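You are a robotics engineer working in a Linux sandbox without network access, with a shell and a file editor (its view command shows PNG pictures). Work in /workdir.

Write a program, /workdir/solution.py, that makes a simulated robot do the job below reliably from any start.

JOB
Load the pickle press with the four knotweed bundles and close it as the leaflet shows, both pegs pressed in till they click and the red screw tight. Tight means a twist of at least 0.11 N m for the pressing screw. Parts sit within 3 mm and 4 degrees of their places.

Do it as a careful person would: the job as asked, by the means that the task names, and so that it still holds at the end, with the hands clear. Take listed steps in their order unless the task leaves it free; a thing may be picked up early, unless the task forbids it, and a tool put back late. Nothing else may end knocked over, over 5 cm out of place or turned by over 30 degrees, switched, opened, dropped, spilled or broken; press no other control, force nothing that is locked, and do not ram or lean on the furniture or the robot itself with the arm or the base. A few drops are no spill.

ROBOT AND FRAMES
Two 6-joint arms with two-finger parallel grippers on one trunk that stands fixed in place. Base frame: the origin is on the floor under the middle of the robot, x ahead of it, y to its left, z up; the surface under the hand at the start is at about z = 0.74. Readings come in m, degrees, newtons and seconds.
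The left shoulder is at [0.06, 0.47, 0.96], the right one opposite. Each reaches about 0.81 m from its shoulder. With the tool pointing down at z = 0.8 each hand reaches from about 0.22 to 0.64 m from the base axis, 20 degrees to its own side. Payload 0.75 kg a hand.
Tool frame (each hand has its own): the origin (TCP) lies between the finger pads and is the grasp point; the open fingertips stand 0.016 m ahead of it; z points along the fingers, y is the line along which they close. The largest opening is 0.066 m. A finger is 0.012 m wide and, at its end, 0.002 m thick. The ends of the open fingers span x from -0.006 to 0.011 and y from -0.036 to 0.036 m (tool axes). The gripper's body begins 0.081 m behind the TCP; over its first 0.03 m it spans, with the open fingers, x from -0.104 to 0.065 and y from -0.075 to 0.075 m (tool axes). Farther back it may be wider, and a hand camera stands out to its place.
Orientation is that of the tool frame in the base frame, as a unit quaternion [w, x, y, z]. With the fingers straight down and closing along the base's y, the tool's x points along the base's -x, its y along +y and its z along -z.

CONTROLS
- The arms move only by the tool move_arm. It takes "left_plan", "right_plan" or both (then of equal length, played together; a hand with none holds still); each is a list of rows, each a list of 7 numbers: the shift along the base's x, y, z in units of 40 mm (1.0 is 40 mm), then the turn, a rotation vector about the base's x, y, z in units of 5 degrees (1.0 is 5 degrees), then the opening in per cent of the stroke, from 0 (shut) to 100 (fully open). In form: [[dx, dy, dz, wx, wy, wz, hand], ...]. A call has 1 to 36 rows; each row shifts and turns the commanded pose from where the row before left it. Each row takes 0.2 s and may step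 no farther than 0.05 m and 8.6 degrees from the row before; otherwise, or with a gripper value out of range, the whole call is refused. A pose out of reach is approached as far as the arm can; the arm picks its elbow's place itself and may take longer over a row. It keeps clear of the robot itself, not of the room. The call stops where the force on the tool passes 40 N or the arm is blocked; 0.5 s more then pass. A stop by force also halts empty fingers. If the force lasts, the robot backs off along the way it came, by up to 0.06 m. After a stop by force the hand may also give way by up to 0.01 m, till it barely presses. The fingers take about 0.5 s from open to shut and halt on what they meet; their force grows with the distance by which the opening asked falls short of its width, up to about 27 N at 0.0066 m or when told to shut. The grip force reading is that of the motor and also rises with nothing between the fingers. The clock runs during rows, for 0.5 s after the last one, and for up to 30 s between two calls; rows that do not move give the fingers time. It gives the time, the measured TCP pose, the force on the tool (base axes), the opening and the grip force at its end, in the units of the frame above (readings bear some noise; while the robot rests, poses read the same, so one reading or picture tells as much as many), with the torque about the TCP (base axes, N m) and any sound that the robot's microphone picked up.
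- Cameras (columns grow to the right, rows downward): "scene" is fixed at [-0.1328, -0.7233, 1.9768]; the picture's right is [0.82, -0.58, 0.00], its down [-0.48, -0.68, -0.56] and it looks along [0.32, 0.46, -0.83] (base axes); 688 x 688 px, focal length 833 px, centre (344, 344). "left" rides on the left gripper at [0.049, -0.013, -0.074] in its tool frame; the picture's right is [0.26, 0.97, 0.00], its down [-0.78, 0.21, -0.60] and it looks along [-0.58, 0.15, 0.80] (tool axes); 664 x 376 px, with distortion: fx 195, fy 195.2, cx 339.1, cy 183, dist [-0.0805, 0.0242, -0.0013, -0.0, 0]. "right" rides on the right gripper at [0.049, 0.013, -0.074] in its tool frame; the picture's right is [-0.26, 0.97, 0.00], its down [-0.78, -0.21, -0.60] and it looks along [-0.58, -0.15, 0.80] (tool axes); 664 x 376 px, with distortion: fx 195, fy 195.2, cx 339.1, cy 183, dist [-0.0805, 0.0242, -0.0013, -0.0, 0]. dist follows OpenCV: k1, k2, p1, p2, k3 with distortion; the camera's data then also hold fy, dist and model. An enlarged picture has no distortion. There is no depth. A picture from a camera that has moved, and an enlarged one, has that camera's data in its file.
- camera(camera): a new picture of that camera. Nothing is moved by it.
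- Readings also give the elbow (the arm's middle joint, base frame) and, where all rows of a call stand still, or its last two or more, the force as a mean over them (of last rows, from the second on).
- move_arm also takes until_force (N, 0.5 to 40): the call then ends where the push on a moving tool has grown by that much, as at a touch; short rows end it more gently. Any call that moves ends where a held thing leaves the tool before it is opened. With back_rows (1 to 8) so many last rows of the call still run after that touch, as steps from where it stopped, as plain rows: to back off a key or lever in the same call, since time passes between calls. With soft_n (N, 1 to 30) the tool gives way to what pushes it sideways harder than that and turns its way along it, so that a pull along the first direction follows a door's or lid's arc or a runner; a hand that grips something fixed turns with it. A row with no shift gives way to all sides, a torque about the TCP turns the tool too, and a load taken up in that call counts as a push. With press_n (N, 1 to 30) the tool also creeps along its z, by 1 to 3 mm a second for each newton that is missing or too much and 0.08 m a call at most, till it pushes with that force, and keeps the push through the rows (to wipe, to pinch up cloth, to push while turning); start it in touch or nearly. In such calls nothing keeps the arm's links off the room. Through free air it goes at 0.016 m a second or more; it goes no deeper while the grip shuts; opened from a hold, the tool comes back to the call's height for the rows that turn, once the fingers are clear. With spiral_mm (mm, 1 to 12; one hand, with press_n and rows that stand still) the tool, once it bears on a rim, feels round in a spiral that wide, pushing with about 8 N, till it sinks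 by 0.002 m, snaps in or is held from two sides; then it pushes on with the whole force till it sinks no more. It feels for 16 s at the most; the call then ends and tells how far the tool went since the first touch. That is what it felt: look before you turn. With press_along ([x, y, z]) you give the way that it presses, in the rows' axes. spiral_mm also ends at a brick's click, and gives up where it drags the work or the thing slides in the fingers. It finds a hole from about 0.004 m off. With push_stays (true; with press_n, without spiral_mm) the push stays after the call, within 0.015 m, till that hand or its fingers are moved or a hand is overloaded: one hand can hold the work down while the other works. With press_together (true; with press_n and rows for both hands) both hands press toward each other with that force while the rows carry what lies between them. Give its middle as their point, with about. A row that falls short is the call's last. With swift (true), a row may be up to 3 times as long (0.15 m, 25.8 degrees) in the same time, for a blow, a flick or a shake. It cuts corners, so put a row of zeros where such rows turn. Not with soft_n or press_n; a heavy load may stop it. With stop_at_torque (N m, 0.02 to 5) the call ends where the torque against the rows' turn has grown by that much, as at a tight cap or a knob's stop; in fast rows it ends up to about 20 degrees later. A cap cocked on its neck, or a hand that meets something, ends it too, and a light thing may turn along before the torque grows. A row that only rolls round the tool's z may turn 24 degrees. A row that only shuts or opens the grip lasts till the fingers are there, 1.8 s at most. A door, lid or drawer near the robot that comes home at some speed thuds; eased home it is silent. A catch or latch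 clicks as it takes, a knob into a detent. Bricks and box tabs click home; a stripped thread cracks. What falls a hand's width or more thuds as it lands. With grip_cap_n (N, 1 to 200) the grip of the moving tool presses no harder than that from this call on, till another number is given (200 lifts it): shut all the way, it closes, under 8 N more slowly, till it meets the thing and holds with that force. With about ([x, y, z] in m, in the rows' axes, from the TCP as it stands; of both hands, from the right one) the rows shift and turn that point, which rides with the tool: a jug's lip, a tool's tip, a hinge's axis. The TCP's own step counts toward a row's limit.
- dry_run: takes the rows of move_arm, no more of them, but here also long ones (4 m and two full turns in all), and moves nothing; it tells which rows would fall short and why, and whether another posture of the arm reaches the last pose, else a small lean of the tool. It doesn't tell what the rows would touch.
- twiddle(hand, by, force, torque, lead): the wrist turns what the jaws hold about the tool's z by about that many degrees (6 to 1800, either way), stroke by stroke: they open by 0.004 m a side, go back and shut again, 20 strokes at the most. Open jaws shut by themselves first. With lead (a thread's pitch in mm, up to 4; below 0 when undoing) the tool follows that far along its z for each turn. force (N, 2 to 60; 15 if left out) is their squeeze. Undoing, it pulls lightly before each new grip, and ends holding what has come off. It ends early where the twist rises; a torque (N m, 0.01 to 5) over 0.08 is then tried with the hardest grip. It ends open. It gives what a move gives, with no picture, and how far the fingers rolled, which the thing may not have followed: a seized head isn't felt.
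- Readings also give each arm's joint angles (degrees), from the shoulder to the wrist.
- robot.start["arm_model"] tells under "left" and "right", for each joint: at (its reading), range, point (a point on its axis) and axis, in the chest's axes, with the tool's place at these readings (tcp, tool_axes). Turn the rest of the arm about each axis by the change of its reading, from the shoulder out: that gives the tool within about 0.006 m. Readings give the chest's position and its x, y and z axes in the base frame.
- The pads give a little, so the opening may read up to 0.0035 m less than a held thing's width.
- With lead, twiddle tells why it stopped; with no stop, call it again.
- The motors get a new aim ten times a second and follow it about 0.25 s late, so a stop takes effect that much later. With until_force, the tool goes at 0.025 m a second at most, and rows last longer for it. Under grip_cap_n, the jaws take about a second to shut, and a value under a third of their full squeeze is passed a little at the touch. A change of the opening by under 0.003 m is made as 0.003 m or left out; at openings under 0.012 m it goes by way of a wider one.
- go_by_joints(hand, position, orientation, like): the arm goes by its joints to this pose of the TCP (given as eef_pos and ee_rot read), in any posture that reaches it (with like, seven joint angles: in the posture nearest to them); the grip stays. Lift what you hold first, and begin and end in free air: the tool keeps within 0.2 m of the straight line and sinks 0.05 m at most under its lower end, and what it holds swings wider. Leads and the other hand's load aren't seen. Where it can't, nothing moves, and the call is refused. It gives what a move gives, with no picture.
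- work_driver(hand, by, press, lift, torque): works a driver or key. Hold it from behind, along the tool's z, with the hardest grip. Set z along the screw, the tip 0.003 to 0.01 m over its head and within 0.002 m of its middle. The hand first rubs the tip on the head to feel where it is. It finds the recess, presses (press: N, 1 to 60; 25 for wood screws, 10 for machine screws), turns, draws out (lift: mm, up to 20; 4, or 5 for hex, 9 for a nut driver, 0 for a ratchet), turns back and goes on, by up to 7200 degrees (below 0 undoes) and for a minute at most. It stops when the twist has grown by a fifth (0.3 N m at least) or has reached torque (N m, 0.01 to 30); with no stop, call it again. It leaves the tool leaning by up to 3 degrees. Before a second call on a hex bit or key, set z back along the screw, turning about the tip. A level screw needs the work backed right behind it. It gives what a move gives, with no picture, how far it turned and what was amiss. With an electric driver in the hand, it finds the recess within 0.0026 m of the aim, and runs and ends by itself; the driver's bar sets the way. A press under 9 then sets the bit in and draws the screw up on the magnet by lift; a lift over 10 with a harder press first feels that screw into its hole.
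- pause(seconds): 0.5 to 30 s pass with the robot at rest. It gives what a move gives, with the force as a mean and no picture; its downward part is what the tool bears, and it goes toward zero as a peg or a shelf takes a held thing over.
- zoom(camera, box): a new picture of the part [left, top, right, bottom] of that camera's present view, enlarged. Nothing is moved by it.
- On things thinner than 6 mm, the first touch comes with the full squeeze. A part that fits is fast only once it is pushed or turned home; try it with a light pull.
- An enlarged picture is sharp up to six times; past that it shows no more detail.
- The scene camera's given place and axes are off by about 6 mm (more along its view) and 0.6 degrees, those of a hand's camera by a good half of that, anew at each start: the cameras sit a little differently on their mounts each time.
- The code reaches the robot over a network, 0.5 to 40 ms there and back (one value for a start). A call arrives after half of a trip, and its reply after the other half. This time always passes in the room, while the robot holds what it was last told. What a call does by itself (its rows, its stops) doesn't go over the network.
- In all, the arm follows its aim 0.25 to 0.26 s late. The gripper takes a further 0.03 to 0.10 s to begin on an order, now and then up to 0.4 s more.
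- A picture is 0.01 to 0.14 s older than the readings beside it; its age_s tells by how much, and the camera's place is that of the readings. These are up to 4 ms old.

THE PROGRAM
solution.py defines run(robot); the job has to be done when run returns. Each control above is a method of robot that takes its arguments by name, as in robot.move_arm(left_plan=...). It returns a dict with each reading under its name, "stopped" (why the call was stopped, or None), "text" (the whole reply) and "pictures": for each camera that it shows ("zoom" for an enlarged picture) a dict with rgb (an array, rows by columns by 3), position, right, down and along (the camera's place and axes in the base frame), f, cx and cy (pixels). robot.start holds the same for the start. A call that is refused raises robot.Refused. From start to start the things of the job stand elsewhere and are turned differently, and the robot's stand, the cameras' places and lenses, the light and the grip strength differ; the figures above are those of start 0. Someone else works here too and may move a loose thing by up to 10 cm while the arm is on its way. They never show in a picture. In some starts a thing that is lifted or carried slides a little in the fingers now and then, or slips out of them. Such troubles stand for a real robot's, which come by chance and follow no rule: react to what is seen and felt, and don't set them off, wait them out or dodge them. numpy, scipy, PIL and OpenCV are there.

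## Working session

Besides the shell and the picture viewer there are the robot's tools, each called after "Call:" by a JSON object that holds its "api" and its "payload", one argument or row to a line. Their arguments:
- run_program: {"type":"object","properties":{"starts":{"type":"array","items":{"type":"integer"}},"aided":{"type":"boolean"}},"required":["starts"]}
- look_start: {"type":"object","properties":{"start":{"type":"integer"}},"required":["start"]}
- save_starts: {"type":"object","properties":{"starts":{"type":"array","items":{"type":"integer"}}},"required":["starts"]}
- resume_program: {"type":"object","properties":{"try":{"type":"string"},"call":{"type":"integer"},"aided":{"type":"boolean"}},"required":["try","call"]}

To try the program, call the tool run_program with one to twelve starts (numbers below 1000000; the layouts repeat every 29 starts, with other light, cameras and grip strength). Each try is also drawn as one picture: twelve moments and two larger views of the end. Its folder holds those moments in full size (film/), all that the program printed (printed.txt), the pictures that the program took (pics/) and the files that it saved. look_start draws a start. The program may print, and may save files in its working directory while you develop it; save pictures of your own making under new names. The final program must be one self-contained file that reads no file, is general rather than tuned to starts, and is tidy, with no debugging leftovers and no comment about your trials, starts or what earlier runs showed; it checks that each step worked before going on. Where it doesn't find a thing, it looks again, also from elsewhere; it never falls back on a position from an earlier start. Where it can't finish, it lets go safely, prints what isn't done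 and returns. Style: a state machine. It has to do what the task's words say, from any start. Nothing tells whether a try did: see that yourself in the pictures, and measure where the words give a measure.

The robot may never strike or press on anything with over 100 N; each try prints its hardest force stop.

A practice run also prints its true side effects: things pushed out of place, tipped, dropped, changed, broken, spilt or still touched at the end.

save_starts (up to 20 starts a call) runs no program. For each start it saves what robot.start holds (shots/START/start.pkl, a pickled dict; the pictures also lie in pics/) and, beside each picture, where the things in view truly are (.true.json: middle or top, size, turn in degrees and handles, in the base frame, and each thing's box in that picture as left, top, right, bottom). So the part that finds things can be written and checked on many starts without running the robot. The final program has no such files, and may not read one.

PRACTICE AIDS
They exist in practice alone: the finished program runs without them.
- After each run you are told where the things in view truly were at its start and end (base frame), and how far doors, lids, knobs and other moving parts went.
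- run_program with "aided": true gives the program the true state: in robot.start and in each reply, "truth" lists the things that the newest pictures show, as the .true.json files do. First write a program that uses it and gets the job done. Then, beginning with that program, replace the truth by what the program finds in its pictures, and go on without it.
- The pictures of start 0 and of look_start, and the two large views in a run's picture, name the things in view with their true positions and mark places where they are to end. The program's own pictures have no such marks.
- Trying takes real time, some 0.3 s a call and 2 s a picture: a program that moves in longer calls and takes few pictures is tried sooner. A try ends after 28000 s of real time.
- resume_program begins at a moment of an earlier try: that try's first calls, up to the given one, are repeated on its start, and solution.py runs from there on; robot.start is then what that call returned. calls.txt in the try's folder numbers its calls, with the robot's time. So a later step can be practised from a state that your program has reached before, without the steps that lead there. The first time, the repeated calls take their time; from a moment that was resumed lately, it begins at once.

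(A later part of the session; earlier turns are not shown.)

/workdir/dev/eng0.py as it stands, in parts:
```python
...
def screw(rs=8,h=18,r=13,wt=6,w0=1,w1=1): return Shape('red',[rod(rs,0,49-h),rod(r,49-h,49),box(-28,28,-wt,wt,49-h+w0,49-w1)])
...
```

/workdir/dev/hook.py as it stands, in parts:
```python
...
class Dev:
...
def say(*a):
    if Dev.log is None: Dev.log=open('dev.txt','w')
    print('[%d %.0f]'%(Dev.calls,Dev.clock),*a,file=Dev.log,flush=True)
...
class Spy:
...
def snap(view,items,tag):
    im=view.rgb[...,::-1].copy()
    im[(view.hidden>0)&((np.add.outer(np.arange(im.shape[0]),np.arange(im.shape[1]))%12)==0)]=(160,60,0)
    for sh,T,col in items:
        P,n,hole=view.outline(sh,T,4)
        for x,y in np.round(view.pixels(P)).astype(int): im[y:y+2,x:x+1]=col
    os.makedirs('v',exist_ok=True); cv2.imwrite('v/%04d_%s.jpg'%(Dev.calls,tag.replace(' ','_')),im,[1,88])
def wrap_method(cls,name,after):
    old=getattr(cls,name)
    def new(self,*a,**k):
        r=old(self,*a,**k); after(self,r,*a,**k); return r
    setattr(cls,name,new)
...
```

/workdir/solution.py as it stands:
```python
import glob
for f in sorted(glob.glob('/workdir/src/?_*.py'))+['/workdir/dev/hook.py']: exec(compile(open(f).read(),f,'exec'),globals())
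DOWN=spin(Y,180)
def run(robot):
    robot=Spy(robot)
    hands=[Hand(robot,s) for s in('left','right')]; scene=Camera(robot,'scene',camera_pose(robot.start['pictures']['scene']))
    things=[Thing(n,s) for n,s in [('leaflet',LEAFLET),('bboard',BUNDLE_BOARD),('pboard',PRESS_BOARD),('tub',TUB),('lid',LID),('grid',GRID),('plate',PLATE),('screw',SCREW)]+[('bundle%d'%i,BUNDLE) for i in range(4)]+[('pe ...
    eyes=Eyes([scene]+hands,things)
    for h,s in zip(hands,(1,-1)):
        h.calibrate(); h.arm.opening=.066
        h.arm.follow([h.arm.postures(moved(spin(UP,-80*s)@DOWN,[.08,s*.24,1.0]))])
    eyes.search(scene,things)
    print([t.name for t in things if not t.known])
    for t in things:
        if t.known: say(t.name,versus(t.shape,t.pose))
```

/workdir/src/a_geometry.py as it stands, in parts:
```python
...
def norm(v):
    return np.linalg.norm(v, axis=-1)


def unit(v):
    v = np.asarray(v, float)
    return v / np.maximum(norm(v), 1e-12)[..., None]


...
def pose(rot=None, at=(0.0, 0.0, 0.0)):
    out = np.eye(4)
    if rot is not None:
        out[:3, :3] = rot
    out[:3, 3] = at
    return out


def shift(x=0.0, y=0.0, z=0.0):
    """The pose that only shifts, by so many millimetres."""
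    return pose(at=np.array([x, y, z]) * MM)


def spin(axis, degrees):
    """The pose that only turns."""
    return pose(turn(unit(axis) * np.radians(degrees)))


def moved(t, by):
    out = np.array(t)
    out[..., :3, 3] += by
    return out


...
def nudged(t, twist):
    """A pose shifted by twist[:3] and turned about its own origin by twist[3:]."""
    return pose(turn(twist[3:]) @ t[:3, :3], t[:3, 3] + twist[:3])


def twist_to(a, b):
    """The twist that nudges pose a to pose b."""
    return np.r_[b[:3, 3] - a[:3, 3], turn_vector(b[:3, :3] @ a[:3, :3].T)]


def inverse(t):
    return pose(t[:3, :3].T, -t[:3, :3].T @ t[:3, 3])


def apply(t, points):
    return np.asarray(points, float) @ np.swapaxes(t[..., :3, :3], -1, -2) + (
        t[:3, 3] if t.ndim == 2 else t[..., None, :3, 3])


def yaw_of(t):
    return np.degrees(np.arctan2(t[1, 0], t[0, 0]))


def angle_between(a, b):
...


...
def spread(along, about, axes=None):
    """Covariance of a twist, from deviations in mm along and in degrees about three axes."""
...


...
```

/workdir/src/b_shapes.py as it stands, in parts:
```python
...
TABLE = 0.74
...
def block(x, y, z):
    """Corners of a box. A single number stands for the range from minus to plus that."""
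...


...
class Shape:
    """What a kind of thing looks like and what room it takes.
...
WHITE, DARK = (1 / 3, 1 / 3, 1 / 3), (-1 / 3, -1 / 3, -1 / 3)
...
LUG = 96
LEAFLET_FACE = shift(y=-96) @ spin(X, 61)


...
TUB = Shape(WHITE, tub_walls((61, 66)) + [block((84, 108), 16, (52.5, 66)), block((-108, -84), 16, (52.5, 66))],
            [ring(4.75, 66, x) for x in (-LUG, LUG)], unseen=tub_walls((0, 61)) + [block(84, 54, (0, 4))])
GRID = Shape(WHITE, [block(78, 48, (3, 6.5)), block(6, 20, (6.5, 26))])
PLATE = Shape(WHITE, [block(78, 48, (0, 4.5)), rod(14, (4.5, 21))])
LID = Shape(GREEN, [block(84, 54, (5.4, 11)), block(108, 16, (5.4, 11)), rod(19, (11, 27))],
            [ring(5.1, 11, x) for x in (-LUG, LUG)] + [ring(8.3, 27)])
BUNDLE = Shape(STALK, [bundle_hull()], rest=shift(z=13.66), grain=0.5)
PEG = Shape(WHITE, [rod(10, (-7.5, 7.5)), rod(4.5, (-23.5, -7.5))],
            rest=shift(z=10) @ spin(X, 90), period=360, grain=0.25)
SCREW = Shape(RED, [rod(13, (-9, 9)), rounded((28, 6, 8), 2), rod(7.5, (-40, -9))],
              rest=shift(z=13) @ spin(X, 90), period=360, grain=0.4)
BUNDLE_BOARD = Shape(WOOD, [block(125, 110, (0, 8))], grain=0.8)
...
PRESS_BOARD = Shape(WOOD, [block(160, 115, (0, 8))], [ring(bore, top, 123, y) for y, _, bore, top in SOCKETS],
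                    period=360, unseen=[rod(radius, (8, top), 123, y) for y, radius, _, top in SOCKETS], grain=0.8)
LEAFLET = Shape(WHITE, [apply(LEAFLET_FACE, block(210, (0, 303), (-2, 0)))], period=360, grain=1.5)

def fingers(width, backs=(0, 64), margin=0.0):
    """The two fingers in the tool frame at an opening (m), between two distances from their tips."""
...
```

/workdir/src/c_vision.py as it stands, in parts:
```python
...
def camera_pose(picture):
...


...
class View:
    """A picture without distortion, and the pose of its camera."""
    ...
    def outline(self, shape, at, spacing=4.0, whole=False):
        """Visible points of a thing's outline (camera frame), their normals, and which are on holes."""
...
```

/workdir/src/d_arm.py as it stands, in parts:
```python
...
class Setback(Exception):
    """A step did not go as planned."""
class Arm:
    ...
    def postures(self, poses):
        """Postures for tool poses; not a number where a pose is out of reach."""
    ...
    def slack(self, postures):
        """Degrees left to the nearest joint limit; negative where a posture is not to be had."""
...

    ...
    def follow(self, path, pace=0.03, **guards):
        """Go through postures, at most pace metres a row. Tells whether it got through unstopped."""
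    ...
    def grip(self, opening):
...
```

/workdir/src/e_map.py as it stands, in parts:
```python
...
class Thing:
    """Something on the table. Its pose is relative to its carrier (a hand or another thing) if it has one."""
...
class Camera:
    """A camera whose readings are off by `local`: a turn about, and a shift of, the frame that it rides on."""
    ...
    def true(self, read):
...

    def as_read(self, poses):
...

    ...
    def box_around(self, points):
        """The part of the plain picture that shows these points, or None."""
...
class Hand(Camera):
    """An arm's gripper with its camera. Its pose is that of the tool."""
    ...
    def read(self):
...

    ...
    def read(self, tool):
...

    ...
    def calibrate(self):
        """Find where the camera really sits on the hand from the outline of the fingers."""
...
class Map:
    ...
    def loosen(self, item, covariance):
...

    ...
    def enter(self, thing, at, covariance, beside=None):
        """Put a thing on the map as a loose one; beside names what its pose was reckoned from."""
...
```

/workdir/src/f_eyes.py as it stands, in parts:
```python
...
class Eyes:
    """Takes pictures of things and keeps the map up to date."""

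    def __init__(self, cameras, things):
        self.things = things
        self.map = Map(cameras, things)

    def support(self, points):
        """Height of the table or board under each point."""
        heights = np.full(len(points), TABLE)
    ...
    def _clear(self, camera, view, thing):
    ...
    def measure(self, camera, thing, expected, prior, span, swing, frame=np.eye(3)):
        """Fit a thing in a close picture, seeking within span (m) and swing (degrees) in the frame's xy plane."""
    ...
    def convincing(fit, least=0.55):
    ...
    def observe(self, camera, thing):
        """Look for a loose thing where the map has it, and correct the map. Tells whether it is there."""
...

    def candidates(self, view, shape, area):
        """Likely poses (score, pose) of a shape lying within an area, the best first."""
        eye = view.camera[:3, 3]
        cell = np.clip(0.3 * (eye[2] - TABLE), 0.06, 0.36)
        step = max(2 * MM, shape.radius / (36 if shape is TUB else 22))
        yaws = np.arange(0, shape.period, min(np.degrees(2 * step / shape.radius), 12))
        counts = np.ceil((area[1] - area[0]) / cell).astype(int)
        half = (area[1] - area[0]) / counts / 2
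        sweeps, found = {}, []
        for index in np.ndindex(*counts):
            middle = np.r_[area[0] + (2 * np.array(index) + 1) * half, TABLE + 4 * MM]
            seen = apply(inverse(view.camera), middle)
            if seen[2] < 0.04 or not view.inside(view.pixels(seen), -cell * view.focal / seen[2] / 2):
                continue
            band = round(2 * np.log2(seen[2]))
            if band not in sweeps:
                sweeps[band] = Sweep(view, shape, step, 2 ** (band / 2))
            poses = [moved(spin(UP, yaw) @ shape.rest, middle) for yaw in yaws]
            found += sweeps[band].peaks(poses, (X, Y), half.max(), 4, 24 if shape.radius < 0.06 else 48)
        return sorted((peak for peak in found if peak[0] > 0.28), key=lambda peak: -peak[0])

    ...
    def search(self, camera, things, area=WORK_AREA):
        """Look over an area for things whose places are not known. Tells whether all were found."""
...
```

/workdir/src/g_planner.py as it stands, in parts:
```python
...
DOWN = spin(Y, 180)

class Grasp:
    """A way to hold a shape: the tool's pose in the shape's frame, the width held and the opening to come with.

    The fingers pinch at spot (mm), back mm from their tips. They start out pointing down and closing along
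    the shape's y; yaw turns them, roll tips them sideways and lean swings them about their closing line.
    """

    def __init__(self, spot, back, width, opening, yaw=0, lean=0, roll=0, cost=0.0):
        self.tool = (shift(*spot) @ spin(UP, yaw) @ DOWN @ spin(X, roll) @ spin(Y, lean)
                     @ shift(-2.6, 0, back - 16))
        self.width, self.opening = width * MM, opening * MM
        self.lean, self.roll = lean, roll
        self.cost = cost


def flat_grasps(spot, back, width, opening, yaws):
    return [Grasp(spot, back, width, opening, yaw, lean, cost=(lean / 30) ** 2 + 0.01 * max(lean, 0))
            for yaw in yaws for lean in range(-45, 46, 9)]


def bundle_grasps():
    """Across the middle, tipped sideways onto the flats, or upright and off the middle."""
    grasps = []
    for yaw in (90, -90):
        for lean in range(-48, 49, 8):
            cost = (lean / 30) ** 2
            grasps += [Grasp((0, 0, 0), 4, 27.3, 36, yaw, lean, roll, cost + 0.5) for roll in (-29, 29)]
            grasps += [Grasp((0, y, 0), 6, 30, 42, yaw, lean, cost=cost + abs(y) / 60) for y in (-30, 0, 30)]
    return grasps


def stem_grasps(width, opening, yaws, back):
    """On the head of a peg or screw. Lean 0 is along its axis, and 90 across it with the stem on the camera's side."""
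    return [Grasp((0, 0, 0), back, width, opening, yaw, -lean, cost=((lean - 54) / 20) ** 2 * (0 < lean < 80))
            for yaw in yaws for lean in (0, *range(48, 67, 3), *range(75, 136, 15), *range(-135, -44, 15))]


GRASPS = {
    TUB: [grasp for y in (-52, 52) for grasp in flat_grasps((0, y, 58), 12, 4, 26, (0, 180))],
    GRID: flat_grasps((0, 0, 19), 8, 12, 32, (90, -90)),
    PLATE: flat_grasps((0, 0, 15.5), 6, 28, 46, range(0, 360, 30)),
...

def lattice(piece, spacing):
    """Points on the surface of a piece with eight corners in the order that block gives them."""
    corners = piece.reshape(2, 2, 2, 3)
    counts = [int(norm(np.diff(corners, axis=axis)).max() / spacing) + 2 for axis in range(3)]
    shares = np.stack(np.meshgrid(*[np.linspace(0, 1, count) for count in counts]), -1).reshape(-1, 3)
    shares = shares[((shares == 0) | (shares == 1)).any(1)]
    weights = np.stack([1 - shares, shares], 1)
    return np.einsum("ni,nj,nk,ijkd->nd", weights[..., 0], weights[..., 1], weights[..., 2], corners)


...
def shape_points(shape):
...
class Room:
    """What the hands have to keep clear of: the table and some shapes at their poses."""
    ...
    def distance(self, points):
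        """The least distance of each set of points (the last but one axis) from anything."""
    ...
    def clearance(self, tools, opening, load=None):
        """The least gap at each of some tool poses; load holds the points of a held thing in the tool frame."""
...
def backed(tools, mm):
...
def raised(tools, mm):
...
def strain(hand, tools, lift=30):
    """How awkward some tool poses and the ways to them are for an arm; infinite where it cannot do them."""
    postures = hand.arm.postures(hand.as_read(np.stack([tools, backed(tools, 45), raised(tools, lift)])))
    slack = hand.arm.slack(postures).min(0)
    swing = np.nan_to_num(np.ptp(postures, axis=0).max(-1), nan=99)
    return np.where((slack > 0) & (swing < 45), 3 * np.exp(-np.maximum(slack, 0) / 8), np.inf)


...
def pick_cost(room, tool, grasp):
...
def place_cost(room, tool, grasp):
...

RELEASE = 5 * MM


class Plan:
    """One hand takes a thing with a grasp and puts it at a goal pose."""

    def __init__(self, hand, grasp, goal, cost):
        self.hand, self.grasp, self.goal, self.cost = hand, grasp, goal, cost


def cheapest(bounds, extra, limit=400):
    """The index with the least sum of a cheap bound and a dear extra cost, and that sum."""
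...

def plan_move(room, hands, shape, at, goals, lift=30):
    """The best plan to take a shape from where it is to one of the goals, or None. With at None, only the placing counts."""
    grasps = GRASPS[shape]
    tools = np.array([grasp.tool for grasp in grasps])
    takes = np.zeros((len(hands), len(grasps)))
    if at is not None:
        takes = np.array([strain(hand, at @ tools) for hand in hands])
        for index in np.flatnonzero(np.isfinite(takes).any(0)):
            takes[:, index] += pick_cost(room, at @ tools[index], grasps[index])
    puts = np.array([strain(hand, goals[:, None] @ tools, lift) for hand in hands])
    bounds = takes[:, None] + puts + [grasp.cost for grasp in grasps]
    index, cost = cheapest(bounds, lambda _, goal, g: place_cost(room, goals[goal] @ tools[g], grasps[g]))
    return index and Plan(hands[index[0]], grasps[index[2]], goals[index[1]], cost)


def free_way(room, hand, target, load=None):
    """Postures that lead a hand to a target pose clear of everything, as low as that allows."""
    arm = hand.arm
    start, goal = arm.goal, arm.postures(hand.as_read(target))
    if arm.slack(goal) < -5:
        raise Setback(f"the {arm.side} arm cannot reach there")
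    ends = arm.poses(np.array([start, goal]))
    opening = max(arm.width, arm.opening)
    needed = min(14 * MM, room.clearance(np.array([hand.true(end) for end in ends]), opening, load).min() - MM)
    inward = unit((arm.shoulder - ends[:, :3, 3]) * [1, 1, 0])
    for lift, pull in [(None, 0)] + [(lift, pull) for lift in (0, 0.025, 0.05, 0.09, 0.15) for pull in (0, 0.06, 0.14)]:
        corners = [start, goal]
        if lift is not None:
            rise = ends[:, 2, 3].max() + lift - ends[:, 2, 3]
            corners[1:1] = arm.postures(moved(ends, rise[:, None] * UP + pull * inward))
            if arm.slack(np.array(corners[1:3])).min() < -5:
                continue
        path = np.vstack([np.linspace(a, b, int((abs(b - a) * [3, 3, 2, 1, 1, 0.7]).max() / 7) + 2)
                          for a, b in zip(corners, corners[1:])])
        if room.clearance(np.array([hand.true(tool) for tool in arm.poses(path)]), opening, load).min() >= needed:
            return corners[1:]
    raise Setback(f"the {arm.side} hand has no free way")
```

```bash
cd /workdir && python3 - <<'E'
s=open('src/b_shapes.py').read()
s=s.replace("LEAFLET_FACE = shift(y=-96) @ spin(X, 61)\n","")
s=s.replace("LEAFLET = Shape(WHITE, [apply(LEAFLET_FACE, block(210, (0, 303), (-2, 0)))], period=360, grain=1.5)",
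"LEAFLET = Shape(WHITE, [block(210, (0, 303), (-2, 0))], rest=spin(X, 61), period=360,\n                unseen=[block(200, (0, 290), (-170, 0))], grain=1.5)")
open('src/b_shapes.py','w').write(s)
s=open('src/g_planner.py').read()
a=s.index('class Grasp:'); b=s.index('def lattice(')
s=s[:a]+'''class Grasp:
    """A way to hold a shape: the tool's pose in the shape's frame, the width held and the opening to come with.

    The fingers pinch at spot (mm), back mm from their tips. They start out pointing down and closing along
    the shape's y; yaw turns them, roll tips them sideways and lean swings them about their closing line.
    cost tells how ill the grasp suits fitting the thing into the press.
    """

    def __init__(self, spot, back, width, opening, yaw=0, lean=0, roll=0, cost=0.0):
        self.tool = (shift(*spot) @ spin(UP, yaw) @ DOWN @ spin(X, roll) @ spin(Y, lean)
                     @ shift(-2.6, 0, back - 16))
        self.width, self.opening, self.cost = width * MM, opening * MM, cost
        self.yaw, self.lean, self.roll = yaw, lean, roll


def flat_grasps(spot, back, width, opening, yaws):
    return [Grasp(spot, back, width, opening, yaw, lean) for yaw in yaws for lean in range(-45, 46, 9)]


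def bundle_grasps():
    """Across the middle, tipped sideways onto the flats; or upright, in the middle or off it."""
    grasps = []
    for yaw in (90, -90):
        for lean in range(-48, 49, 8):
            grasps += [Grasp((0, 0, 0), 4, 27.3, 36, yaw, lean, roll) for roll in (-29, 29)]
            grasps += [Grasp((0, y, 0), 6, 30, 42, yaw, lean, cost=abs(y) / 60) for y in (-30, 0, 30)]
    return grasps


def head_grasps(width, opening, yaws, back):
    """On the head of a peg or screw. Only with a lean below zero does the camera see the stem's tip go in."""
    leans = {0: 0.0, -48: 0.2, -51: 0.1, -54: 0.0, -57: 0.1, -60: 0.3, -63: 0.6, -66: 1.0}
    leans.update({lean: np.inf for lean in (-135, -120, -105, -90, -75, 45, 60, 75, 90, 105, 120, 135)})
    return [Grasp((0, 0, 0), back, width, opening, yaw, lean, cost=cost) for yaw in yaws for lean, cost in leans.items()]


GRASPS = {
    TUB: [grasp for y in (-52, 52) for grasp in flat_grasps((0, y, 58), 12, 4, 26, (0, 180))],
    GRID: flat_grasps((0, 0, 19), 8, 12, 32, (90, -90)),
    PLATE: flat_grasps((0, 0, 15.5), 6, 28, 46, range(0, 360, 30)),
    LID: flat_grasps((0, 0, 20.5), 6, 38, 56, range(0, 360, 30)),
    BUNDLE: bundle_grasps(),
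    PEG: head_grasps(20, 34, (0, 180), 4),
    SCREW: head_grasps(56, 66, (90, -90), 5),
}
RELEASE = 5 * MM


'''+s[b:]
s=s.replace("RELEASE = 5 * MM\n\n\nclass Plan","class Plan")
s=s.replace('''    return np.where((slack > 0) & (swing < 45), 3 * np.exp(-np.maximum(slack, 0) / 8), np.inf)''','''    cost = 3 * np.exp(-np.maximum(slack, 0) / 8) + (angle_between(tools[..., :3, 2], -UP) / 45) ** 2
    return np.where((slack > 0) & (swing < 45), cost, np.inf)''')
a=s.index('def plan_move('); b=s.index('def free_way(')
s=s[:a]+'''def pick_costs(room, hands, shape, at):
    """The cost, for each hand and grasp, of taking a shape from where it is."""
    grasps = GRASPS[shape]
    tools = at @ np.array([grasp.tool for grasp in grasps])
    costs = np.array([strain(hand, tools) for hand in hands])
    for index in np.flatnonzero(np.isfinite(costs).any(0)):
        costs[:, index] += pick_cost(room, tools[index], grasps[index])
    return costs


def plan_move(room, hands, shape, takes, goals, lift=30, surcharge=0.0):
    """The best plan to put a shape at one of the goals, given the costs of taking it; None if there is none."""
    grasps = GRASPS[shape]
    tools = np.array([grasp.tool for grasp in grasps])
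    puts = np.array([strain(hand, goals[:, None] @ tools, lift) for hand in hands])
    bounds = takes[:, None] + puts + surcharge
    index, cost = cheapest(bounds, lambda _, goal, g: place_cost(room, goals[goal] @ tools[g], grasps[g]))
    return index and Plan(hands[index[0]], grasps[index[2]], goals[index[1]], cost)


'''+s[b:]
open('src/g_planner.py','w').write(s)
s=open('src/f_eyes.py').read()
s=s.replace('''    def candidates(self, view, shape, area):''','''    def inspect(self, camera, thing, along, about, frame):
        """Measure a carried or seated thing anew, within deviations (mm, degrees) in a frame's axes."""
        fit = self.measure(camera, thing, thing.pose, spread(along, about, frame),
                           2.5 * max(along) * MM, 2.5 * about[2], frame)
        if not self.convincing(fit):
            return False
        thing.local = inverse(thing.carrier.pose) @ fit.pose
        return True

    def best_outlook(self, hand, thing, tools, costs):
        """The tool pose from which a hand sees most of a thing, less the poses' costs."""
        focal = hand.lens["f"] / 2.1
        view = View(np.zeros((*hand.size[::-1] // 2, 3), np.uint8), focal, hand.size / 4, hand.pose @ hand.mount)
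        self._clear(hand, view, thing)
        merits = []
        for tool, cost in zip(tools, costs):
            view.camera = tool @ hand.mount
            shown, whole = (len(view.outline(thing.shape, thing.pose, 3, whole)[0]) for whole in (False, True))
            merits.append(min(shown / max(whole, 1), 0.85) - cost)
        return tools[int(np.argmax(merits))]

    def candidates(self, view, shape, area):''')
open('src/f_eyes.py','w').write(s)
E
cat > src/h_skills.py <<'E'


# ---------------------------------------------------------------- handling things

class Worker:
    """Finds, takes, carries and sets down the things on the table."""

    def __init__(self, robot, things):
        self.robot, self.things = robot, things
        self.hands = [Hand(robot, side) for side in ("left", "right")]
        self.scene = Camera(robot, "scene", camera_pose(robot.start["pictures"]["scene"]))
        self.eyes = Eyes([self.scene, *self.hands], things)
        self.map = self.eyes.map
        self.parked = set()

    def room(self, *ignored):
        return Room([(thing.shape, thing.pose) for thing in self.things
                     if thing.known and thing not in ignored and not isinstance(thing.carrier, Hand)])

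    # -- moving

    def check(self, hand, got_through):
        """Make sure after a move that it was not stopped and that the load is still there."""
        load = hand.load
        if load and hand.arm.width < hand.grasp.width - 6 * MM - 0.1 * hand.grasp.width * (load.shape is not TUB):
            self.lose(hand)
            raise Setback(f"the {load.name} slipped out of the fingers")
        if not got_through:
            raise Setback(f"the {hand.name} arm was stopped: {hand.arm.reply['stopped']}")

    def lose(self, hand):
        hand.load.carrier, hand.load.local, hand.load = None, None, None

    def travel(self, hand, target):
        load = hand.load and apply(hand.load.local, shape_points(hand.load.shape))
        self.parked.discard(hand)
        corners = free_way(self.room(), hand, target, load)
        self.check(hand, hand.arm.follow(corners + corners[-1:] * 2))

    def line(self, hand, target, **guards):
        self.check(hand, hand.arm.line(hand.as_read(target), **guards))

    def settle(self, hand, start, target, **limits):
        hand.arm.settle(hand.as_read(start), hand.as_read(target), **limits)
        self.check(hand, True)

    def stroke(self, hand, start, target):
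        self.check(hand, hand.arm.stroke(hand.as_read(start), hand.as_read(target)))

    def park(self, hand):
        """Fold an arm back, off the table and out of the scene camera's way."""
        if hand not in self.parked:
            inward = -np.sign(hand.arm.shoulder[1])
            rest = moved(spin(UP, 80 * inward) @ DOWN, hand.arm.shoulder + [0.03, 0.23 * inward, 0.04])
            self.travel(hand, hand.true(rest))
            self.parked.add(hand)

    def use(self, hand):
        for other in self.hands:
            if other is not hand:
                self.park(other)

    def outlook(self, hand, thing, near, toll=2.0):
        """A free pose about a working pose from which a hand sees a thing well; toll weighs its distance."""
        across = unit(near[:3, 1] * [1, 1, 0])
        offsets = np.array([up * UP + side * across + ahead * np.cross(UP, across) for up in (0, 0.03, 0.07, 0.12)
                            for side in (-0.1, -0.05, 0, 0.05, 0.1) for ahead in (-0.12, -0.08, -0.04, 0, 0.04, 0.08, 0.12)])
        tools = moved(np.repeat(near[None], len(offsets), 0), offsets)
        load = hand.load and apply(hand.load.local, shape_points(hand.load.shape))
        fit = hand.arm.slack(hand.arm.postures(hand.as_read(tools))) > -2
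        fit[fit] = self.room().clearance(tools[fit], max(hand.arm.width, hand.arm.opening), load) > 6 * MM
        if not fit.any():
            raise Setback(f"the {hand.name} hand has nowhere to look from")
        return self.eyes.best_outlook(hand, thing, tools[fit], toll * norm(offsets[fit]))

    # -- finding

    def find(self, things):
        """Look for things: with the scene camera, then from the hands."""
        missing = [thing for thing in things if not thing.known]
        if not missing:
            return True
        for hand in self.hands:
            self.park(hand)
        return self.eyes.search(self.scene, missing)

    def look(self, hand, thing):
        """See a loose thing from where a hand is. If it is no longer in its place, look round for it."""
        if self.eyes.observe(hand, thing):
            return
        middle = thing.pose[:2, 3]
        thing.local = None
        self.eyes.search(hand, [thing], np.array([middle - 0.13, middle + 0.13]))
        raise Setback(f"the {thing.name} is not where it was")

    # -- taking and letting go

    def take(self, plan, thing):
        """Pick a thing up as planned, and see how it lies in the fingers."""
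        hand, grasp = plan.hand, plan.grasp
        self.use(hand)
        hand.arm.grip(grasp.opening)

        def tool(back):
            return backed(thing.pose @ grasp.tool, back)

        self.travel(hand, self.outlook(hand, thing, tool(70), 1.5))
        self.look(hand, thing)
        self.travel(hand, tool(45))
        self.settle(hand, tool(45), tool(28), within=2 * MM, tries=2)
        self.look(hand, thing)
        self.settle(hand, tool(28), tool(12), within=MM, tries=3)
        self.stroke(hand, tool(14), tool(0))
        if norm(hand.arm.lag()) > 4 * MM:
            self.line(hand, tool(45))
            raise Setback(f"the fingers met something on the way to the {thing.name}")
        seen = inverse(hand.pose) @ thing.pose
        width = hand.arm.grip(0)
        if not -4.5 * MM < width - grasp.width < 4 * MM or width < 0.5 * MM:
            hand.arm.grip(grasp.opening)
            self.line(hand, tool(45))
            self.map.loosen(thing, spread((8, 8, 1), (2, 2, 10)))
            raise Setback(f"the fingers did not close on the {thing.name} as they should")
        planned = inverse(grasp.tool)
        thing.carrier, thing.local = hand, nudged(planned, twist_to(planned, seen) * [1, 0, 1, 0, 1, 0])
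        hand.load, hand.grasp = thing, grasp
        self.line(hand, raised(hand.pose, 25))

    def inspect_load(self, hand):
        self.check(hand, True)
        sideways = 3 if hand.load.shape in (BUNDLE, PEG, SCREW) else 1.5
        return self.eyes.inspect(hand, hand.load, (3, 3, 0.7), (sideways, sideways, 6), hand.pose @ spin(X, 90))

    def lower(self, hand, target, heights, give=3.5):
        """Go down through some heights (mm) over a tool pose till something holds the hand up. Tells its height."""
        for height in heights:
            self.line(hand, raised(target, height))
            if -hand.arm.lag()[2] > give * MM:
                break
        return (hand.pose[2, 3] - target[2, 3]) / MM

    def let_go(self, hand, carrier=None):
        """Open the fingers, draw them back, and leave the load on the map, loose or with a carrier."""
        thing, tool = hand.load, hand.pose
        at = thing.pose
        hand.load = None
        if carrier is None:
            self.map.enter(thing, at, spread((3, 3, 1.5), (2, 2, 4)), beside=hand)
        else:
            thing.carrier, thing.local = carrier, inverse(carrier.pose) @ at
        hand.arm.grip(hand.grasp.width + RELEASE)
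        self.line(hand, backed(tool, 45))
E
cat > dev/build.py <<'E'
import glob,sys
src=''.join(open(f).read() for f in sorted(glob.glob('/workdir/src/?_*.py')))
if 'final' in sys.argv: open('/workdir/solution.py','w').write(src)
else:
    open('/workdir/dev/sol.py','w').write(src+'\n\n'+open('/workdir/dev/hook.py').read())
    exp=[a for a in sys.argv[1:] if a.endswith('.py')]
    open('/workdir/solution.py','w').write("import sys; sys.path.insert(0,'/workdir/dev')\nfrom sol import *\n"+(open(exp[0]).read() if exp else 'run=dev_run\n'))
E
cat >> dev/hook.py <<'E'
_SH={n:v for n,v in list(globals().items()) if isinstance(v,Shape)}
def checkpoint(obj,tag):
    class P(pickle.Pickler):
        def persistent_id(s,o):
            if isinstance(o,Spy): return 'robot'
            if isinstance(o,Shape): return [n for n,v in _SH.items() if v is o][0]
    with open('ck_%s_%d.pkl'%(tag,Dev.calls),'wb') as f: P(f).dump((obj,Dev.calls,Dev.truth))
def restore(robot,path):
    class U(pickle.Unpickler):
        def persistent_load(s,p): return robot if p=='robot' else _SH[p]
    obj,Dev.calls,Dev.truth=U(open(path,'rb')).load(); return obj
def _tw(a,b): return (twist_to(a,b)*np.r_[[1000]*3,[57.3]*3]).round(1)
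wrap_method(Arm,'grip',lambda s,r,o: say('grip',s.side,'%.1f -> %.1f'%(o*1000,r*1000),s.reply[s.side+'_grasp_force']))
wrap_method(Worker,'line',lambda s,r,h,t,**k: say('line',h.name,h.pose[:3,3].round(4)*1000,'lag',(h.arm.lag()*1000).round(1),'F',h.arm.force,'w %.1f'%(h.arm.width*1000)))
wrap_method(Worker,'stroke',lambda s,r,h,*a,**k: say('stroke',h.name,'lag',(h.arm.lag()*1000).round(1),'F',h.arm.force))
wrap_method(Worker,'settle',lambda s,r,h,*a,**k: say('settle',h.name,'lag',(h.arm.lag()*1000).round(1),'trim',h.arm.trim.round(1)))
wrap_method(Worker,'travel',lambda s,r,h,t: say('travel',h.name,t[:3,3].round(3),'q',h.arm.posture.round(),'bias',_tw(np.eye(4),h.local)))
wrap_method(Worker,'take',lambda s,r,p,t: say('TOOK',t.name,p.hand.name,'yaw lean roll',p.grasp.yaw,p.grasp.lean,p.grasp.roll,'cost %.1f'%p.cost))
wrap_method(Worker,'inspect_load',lambda s,r,h: say('inhand',r,_tw(inverse(h.grasp.tool),h.load.local)))
def photo(w,name,at,r=.12,tag='photo'):
    cam=w.scene if name=='scene' else [h for h in w.hands if h.name==name][0]
    b=cam.box_around(at+block(1000*r,1000*r,500*r))
    if b is not None: snap(cam.view(b),[],tag)
def all_things():
    return [Thing(n,s) for n,s in [('leaflet',LEAFLET),('bboard',BUNDLE_BOARD),('pboard',PRESS_BOARD),('tub',TUB),('lid',LID),('grid',GRID),('plate',PLATE),('screw',SCREW)]+[('bundle%d'%i,BUNDLE) for i in range(4)]+[('peg%d'%i,PEG) for i in range(2)]]
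E
cat > dev/x1.py <<'E'
def run(robot):
    robot=Spy(robot); T=all_things(); w=Worker(robot,T); N={t.name:t for t in T}
    for h in w.hands: h.calibrate()
    print(w.find(T)); checkpoint(w,'found')
    tub=N['tub']; room=w.room(tub)
    y=(N['bboard'].pose[1,3]+N['pboard'].pose[1,3])/2; x=N['bboard'].pose[0,3]-.03
    goals=np.array([moved(spin(UP,a),[x,y,TABLE]) for a in(20,200)])
    p=plan_move(room,w.hands,TUB,pick_costs(room,w.hands,TUB,tub.pose),goals)
    w.take(p,tub); h=p.hand; w.inspect_load(h); photo(w,'scene',tub.pose[:3,3])
    tgt=p.goal@inverse(tub.local); w.travel(h,raised(tgt,25)); w.inspect_load(h); tgt=p.goal@inverse(tub.local)
    say(w.lower(h,tgt,[12,4,0,-3])); w.let_go(h)
    w.travel(h,w.outlook(h,tub,h.pose)); w.look(h,tub); checkpoint(w,'tub')
    g=N['grid']; room=w.room(g); seats=np.array([shift(z=1)@spin(UP,a) for a in(0,180)])
    p=plan_move(room,w.hands,GRID,pick_costs(room,w.hands,GRID,g.pose),tub.pose@seats,75); h=p.hand; seat=inverse(tub.pose)@p.goal
    w.take(p,g); w.inspect_load(h)
    tgt=lambda mm=0: raised(tub.pose@seat@inverse(g.local),mm)
    w.travel(h,w.outlook(h,tub,tgt(76))); w.inspect_load(h); w.look(h,tub)
    w.travel(h,tgt(84)); w.settle(h,tgt(84),tgt(70),tries=2); w.inspect_load(h); say(w.eyes.observe(h,tub))
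    w.settle(h,tgt(82),tgt(68)); w.stroke(h,tgt(72),tgt(56))
    say(w.lower(h,tgt(),[44,32,20,10,4,0,-3])); w.let_go(h,tub)
    w.travel(h,w.outlook(h,tub,h.pose)); w.look(h,tub); w.eyes.inspect(h,g,(2,2,2),(1,1,2),tub.pose); say(g.local[:3,3]*1000,yaw_of(g.local)); checkpoint(w,'grid')
E
python3 dev/build.py dev/x1.py
```

```text
(no output)
```

Call:
{"api": "run_program", "payload": {
  "starts": [4],
  "aided": true
}}

```text
start 4: the program ran to its end; ended at 128 s after 95 calls; force stops 0; side effects: none; picture: runs/017_start4/film.png
truly, at the start (base frame, m): pickle press tub middle [0.409, 0.067, 0.773], turned -143.0 degrees; drain grid middle [0.391, 0.267, 0.761], turned 0.0 degrees; knotweed bundle middle [0.306, 0.415, 0.762], turned 11.0 degrees; knotweed bundle middle [0.364, 0.394, 0.762], turned -2.0 degrees; knotweed bundle middle [0.418, 0.39, 0.762], turned 1.0 degrees; knotweed bundle middle [0.507, 0.439, 0.761], turned 131.0 degrees; pressing plate middle [0.368, -0.116, 0.758], turned 2.0 degrees; pickle press lid middle [0.387, -0.248, 0.761], turned 3.0 degrees; locking peg middle [0.348, -0.361, 0.758], turned -87.0 degrees; locking peg middle [0.539, -0.077, 0.75], turned -104.0 degrees; pressing screw middle [0.337, -0.459, 0.753], turned 33.0 degrees; pickle press board middle [0.386, -0.232, 0.754], turned -87.0 degrees; knotweed bundle board middle [0.391, 0.329, 0.744], turned -90.0 degrees; pickle press leaflet middle [0.679, 0.041, 0.873], turned -89.0 degrees
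truly, at the end (base frame, m): pickle press tub middle [0.361, 0.053, 0.773], turned -161.0 degrees; drain grid middle [0.359, 0.053, 0.757], turned -161.0 degrees; knotweed bundle middle [0.306, 0.415, 0.762], turned 11.0 degrees; knotweed bundle middle [0.364, 0.394, 0.762], turned -2.0 degrees; knotweed bundle middle [0.418, 0.39, 0.762], turned 1.0 degrees; knotweed bundle middle [0.507, 0.439, 0.761], turned 131.0 degrees; pressing plate middle [0.368, -0.116, 0.758], turned 2.0 degrees; pickle press lid middle [0.387, -0.248, 0.761], turned 3.0 degrees; locking peg middle [0.348, -0.361, 0.758], turned -87.0 degrees; locking peg middle [0.539, -0.077, 0.75], turned -104.0 degrees; pressing screw middle [0.337, -0.459, 0.753], turned 33.0 degrees; knotweed bundle board middle [0.391, 0.329, 0.744], turned -90.0 degrees; pickle press board middle [0.386, -0.232, 0.754], turned -87.0 degrees; pickle press leaflet middle [0.679, 0.041, 0.873], turned -89.0 degrees
False
```

```bash
cd /workdir && D=$(ls -d runs/* | tail -1); grep -v "cands\|confirm\|measure scene" $D/dev.txt; ls $D
```

```text
[1 1] grip left 66.0 -> 65.9 0.1
[3 2] grip left 30.0 -> 30.0 0.0
[4 2] calib left True [ 4.69 -1.51  3.49  0.31 -0.03 -0.36]
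[5 3] grip right 66.0 -> 65.9 0.1
[7 4] grip right 30.0 -> 30.0 0.1
[8 4] calib right True [ 5.45 -2.53 -2.68 -0.1   0.11  0.24]
[9 8] travel left [0.09 0.24 1.  ] q [-82. 102. 113.  -1.  79.  -2.] bias [0. 0. 0. 0. 0. 0.]
[10 12] travel right [ 0.09 -0.24  1.  ] q [ 82. 102. 113.   1.  79.   2.] bias [0. 0. 0. 0. 0. 0.]
[37 35] grip left 26.0 -> 26.1 0.2
[38 40] travel left [0.41 0.13 0.87] q [-43.  46.  67.  -1.  71.  99.] bias [0. 0. 0. 0. 0. 0.]
[39 40]  measure left tub span 46/11 match 0.87 shown 0.85 surp 0.9 [-5.1 -4.9 -1.   0.5 -0.9 -2.5] err [ 0.1 -2.4 -1. ] yaw -1.7
[40 41] travel left [0.38 0.11 0.85] q [-49.  45.  71.   0.  66.  95.] bias [ 1.3  2.1  0.5 -0.5  0.9  2.3]
[42 46] settle left lag [ 0.3 -0.3  0.2] trim [-0.1  0.8  1.   0.6 -2.2 -0.4]
[43 46]  measure left tub span 4/2 match 0.79 shown 0.55 surp 0.7 [-0.4 -0.3  0.5  0.2 -0.1 -0. ] err [ 1.8 -1.4  0.5] yaw 0.6
[44 48] settle left lag [-0.1  0.2 -1.2] trim [-0.1  0.7  1.   0.6 -2.2 -0.4]
[45 50] stroke left lag [0.  0.3 0. ] F [ 0.1 -1.3  1.5]
[46 51] grip left 0.0 -> 3.5 33.1
[47 53] line left [374.5 108.2 817.7] lag [ 2.4 -2.8  8.9] F [ 0.7 -0.3 -6.3] w 3.5
[47 53] TOOK tub left yaw lean roll 180 0 0 cost 0.2
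[48 53]  measure left tub span 8/15 match 0.82 shown 0.25 surp 0.6 [-0.1  0.3 -0.8  0.6  0.2  0.1] err [ 1.  -0.2 -0.2] yaw 0.3
[48 53] inhand True [ 0.6 -0.3  0.7  0.6  0.3 -0.1]
[50 54] travel left [0.34 0.1  0.83] q [-53.  46.  78.   1.  59. 109.] bias [ 1.6  2.5  0.1 -0.6  1.   2.3]
[51 54]  measure left tub span 8/15 match 0.69 shown 0.25 surp 0.4 [-0.2  0.2  0.1  0.2  0.2  0. ] err [ 1.3 -1.  -0.4] yaw -0.0
[51 54] inhand True [ 0.4 -0.5  0.6  0.8  0.2 -0.1]
[52 56] line left [342.6 101.3 812.3] lag [ 0.1 -1.   1.6] F [ 0.6 -0.6 -1. ] w 3.5
[53 58] line left [341.7 101.5 804.1] lag [ 1.  -1.2  1.8] F [ 0.7 -1.4  0.3] w 3.5
[54 59] line left [342.2 101.3 801.7] lag [ 0.5 -1.   0.2] F [0.  0.9 1.9] w 3.5
[55 61] line left [342.4 101.2 801.2] lag [ 0.3 -0.9 -2.3] F [ 0.3  0.6 12.4] w 3.5
[55 61] -0.667930044935261
[56 63] grip left 9.0 -> 9.0 0.0
[57 65] line left [340.7 102.2 842.8] lag [ 1.8 -0.6  3.4] F [ 0.9 -0.9 -3.6] w 9.0
[58 68] travel left [0.31 0.2  0.91] q [-48.  70.  97.   1.  64. 114.] bias [ 1.6  2.5  0.1 -0.6  1.   2.3]
[59 68]  measure left tub span 15/12 match 0.78 shown 0.94 surp 0.7 [ 1.9 -1.5  1.5 -0.5 -0.3 -0.2] err [ 3.3 -1.3  0.5] yaw 0.5
[60 69] grip left 32.0 -> 32.0 0.1
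[62 79] travel left [0.39 0.26 0.84] q [ -38.   58.   94.   12.   58. -133.] bias [ 1.1  2.8 -0.3 -0.3  1.2  2.2]
[63 79]  measure left grid span 16/4 match 0.95 shown 0.91 surp 0.9 [ 0.4  0.  -2.7 -0.6  0.4 -0.7] err [ 0.2 -0.2 -2.7] yaw -0.2
[64 80] travel left [0.39 0.26 0.82] q [ -37.   55.   96.   12.   53. -132.] bias [0.5 1.9 2.1 0.2 0.8 2.8]
[66 85] settle left lag [-1.2  1.5 -1.8] trim [ 0.6 -0.  -0.3 -1.1 -0.9  1.3]
[67 85]  measure left grid span 3/1 match 0.95 shown 0.83 surp 0.4 [-0.2 -0.  -0.2 -0.1  0.1 -0. ] err [-0.3 -0.2 -0.2] yaw 0.4
[68 87] settle left lag [-0.3 -0.5 -1.1] trim [ 0.6 -0.2 -0.3 -1.3 -1.   1.6]
[69 89] stroke left lag [ 0.5 -0.2  0.4] F [ 0.6 -1.2  2.8]
[70 90] grip left 0.0 -> 10.9 32.7
[71 92] line left [387.9 269.2 797.9] lag [ 2.4 -0.7  1.7] F [ 2.8 -2.2 -2.6] w 10.9
[71 92] TOOK grid left yaw lean roll 90 -9 0 cost 0.4
[72 92]  measure left grid span 8/15 match 0.95 shown 0.80 surp 0.2 [-0.1  0.6 -0.   0.2  0.1  0.1] err [ 0.6  0.3 -0.1] yaw 0.3
[72 92] inhand True [-0.4  0.1 -0.3 -0.1 -0.3 -0.1]
[73 100] travel left [0.27 0.02 0.87] q [-64.  50.  75.  -3.  56.  11.] bias [0.6 1.9 2.2 0.3 0.8 2.9]
[74 100]  measure left grid span 8/15 match 0.85 shown 0.81 surp 0.4 [ 0.  -0.8 -0.1  0.2  0.1 -0.2] err [ 0.8 -1.8 -0.4] yaw 0.9
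[74 100] inhand True [-1.2 -0.1 -0.1 -0.1 -0.1  0.1]
[75 100]  measure left tub span 19/4 match 0.88 shown 0.65 surp 0.7 [-0.6  0.4  2.7 -0.1 -0.4  0.5] err [1.5 0.3 2. ] yaw 1.1
[76 102] travel left [0.36 0.05 0.85] q [-52.  45.  71.  -5.  55.  23.] bias [1.4 1.9 0.5 0.4 1.1 2.4]
[78 106] settle left lag [-1.1  0.2  0. ] trim [-0.4  0.3 -0.   1.5 -0.7 -1.3]
[79 106]  measure left grid span 8/15 match 0.86 shown 0.81 surp 0.5 [ 0.   0.4 -0.  -0.2 -0.2  0.6] err [ 2.1 -1.4 -2.5] yaw 0.5
[79 106] inhand True [-0.9  0.  -0.1 -0.2 -0.3 -0.5]
[80 106]  measure left tub span 6/2 match 0.92 shown 0.36 surp 0.5 [ 0.4 -0.4  0.7 -0.1  0.1  0.1] err [ 2.3 -0.7  0.3] yaw 0.7
[80 106] True
[82 110] settle left lag [-0.3  0.3 -0.4] trim [-0.4  0.5  0.1  1.2 -0.8 -1.2]
[83 112] stroke left lag [ 2.6  0.4 -0.1] F [ 1.  -1.3  2.2]
[84 114] line left [360.2  52.3 811.5] lag [ 2.9 -0.3  0.3] F [-0.8 -0.1  2.7] w 10.9
[85 115] line left [360.4  52.3 800. ] lag [ 2.7 -0.3 -0.2] F [ 0.6 -1.8  0.8] w 10.9
[86 117] line left [360.1  52.5 787.2] lag [ 3.  -0.5  0.6] F [-0.2 -0.3  1.3] w 10.9
[87 118] line left [360.6  52.5 778.2] lag [ 2.5 -0.5 -0.4] F [ 1.2 -0.9  1.1] w 10.9
[88 120] line left [360.3  52.5 772.7] lag [ 2.8 -0.5 -0.9] F [ 1.7 -1.7  1.8] w 10.9
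[89 121] line left [360.1  52.5 768.9] lag [ 3.  -0.5 -1.1] F [-0.7  0.9  4.5] w 10.9
[90 123] line left [360.1  52.2 767.8] lag [ 3.  -0.2 -3. ] F [-0.6  0.9  8.3] w 10.9
[90 123] 0.0367325351715575
[91 124] grip left 17.0 -> 17.2 0.0
[92 126] line left [357.1  59.3 809.9] lag [ 1.1 -0.6  2.4] F [ 4.7 -6.5 -1.7] w 17.2
[93 127] travel left [0.36 0.06 0.81] q [-53.  43.  75.  -4.  50.  23.] bias [ 0.6  2.1 -0.1  0.4  1.   2.3]
[94 127]  measure left tub span 3/1 match 0.77 shown 0.78 surp 0.4 [-0.  -0.1 -0.3  0.   0.1 -0.1] err [ 1.9 -0.5 -0.7] yaw 0.4
[95 127]  measure left grid span 5/5 match 0.96 shown 0.79 surp 1.2 [ 1.1 -0.4 -0.   0.8 -0.6 -0.3] err [ 1.8 -0.7 -3.3] yaw 0.2
[95 127] [-2.01  0.43  1.  ] 179.75502511312652
calls.txt
ck_found_36.pkl
ck_grid_95.pkl
ck_tub_59.pkl
dev.txt
film
film.png
pics
printed.txt
solution.py
v
```

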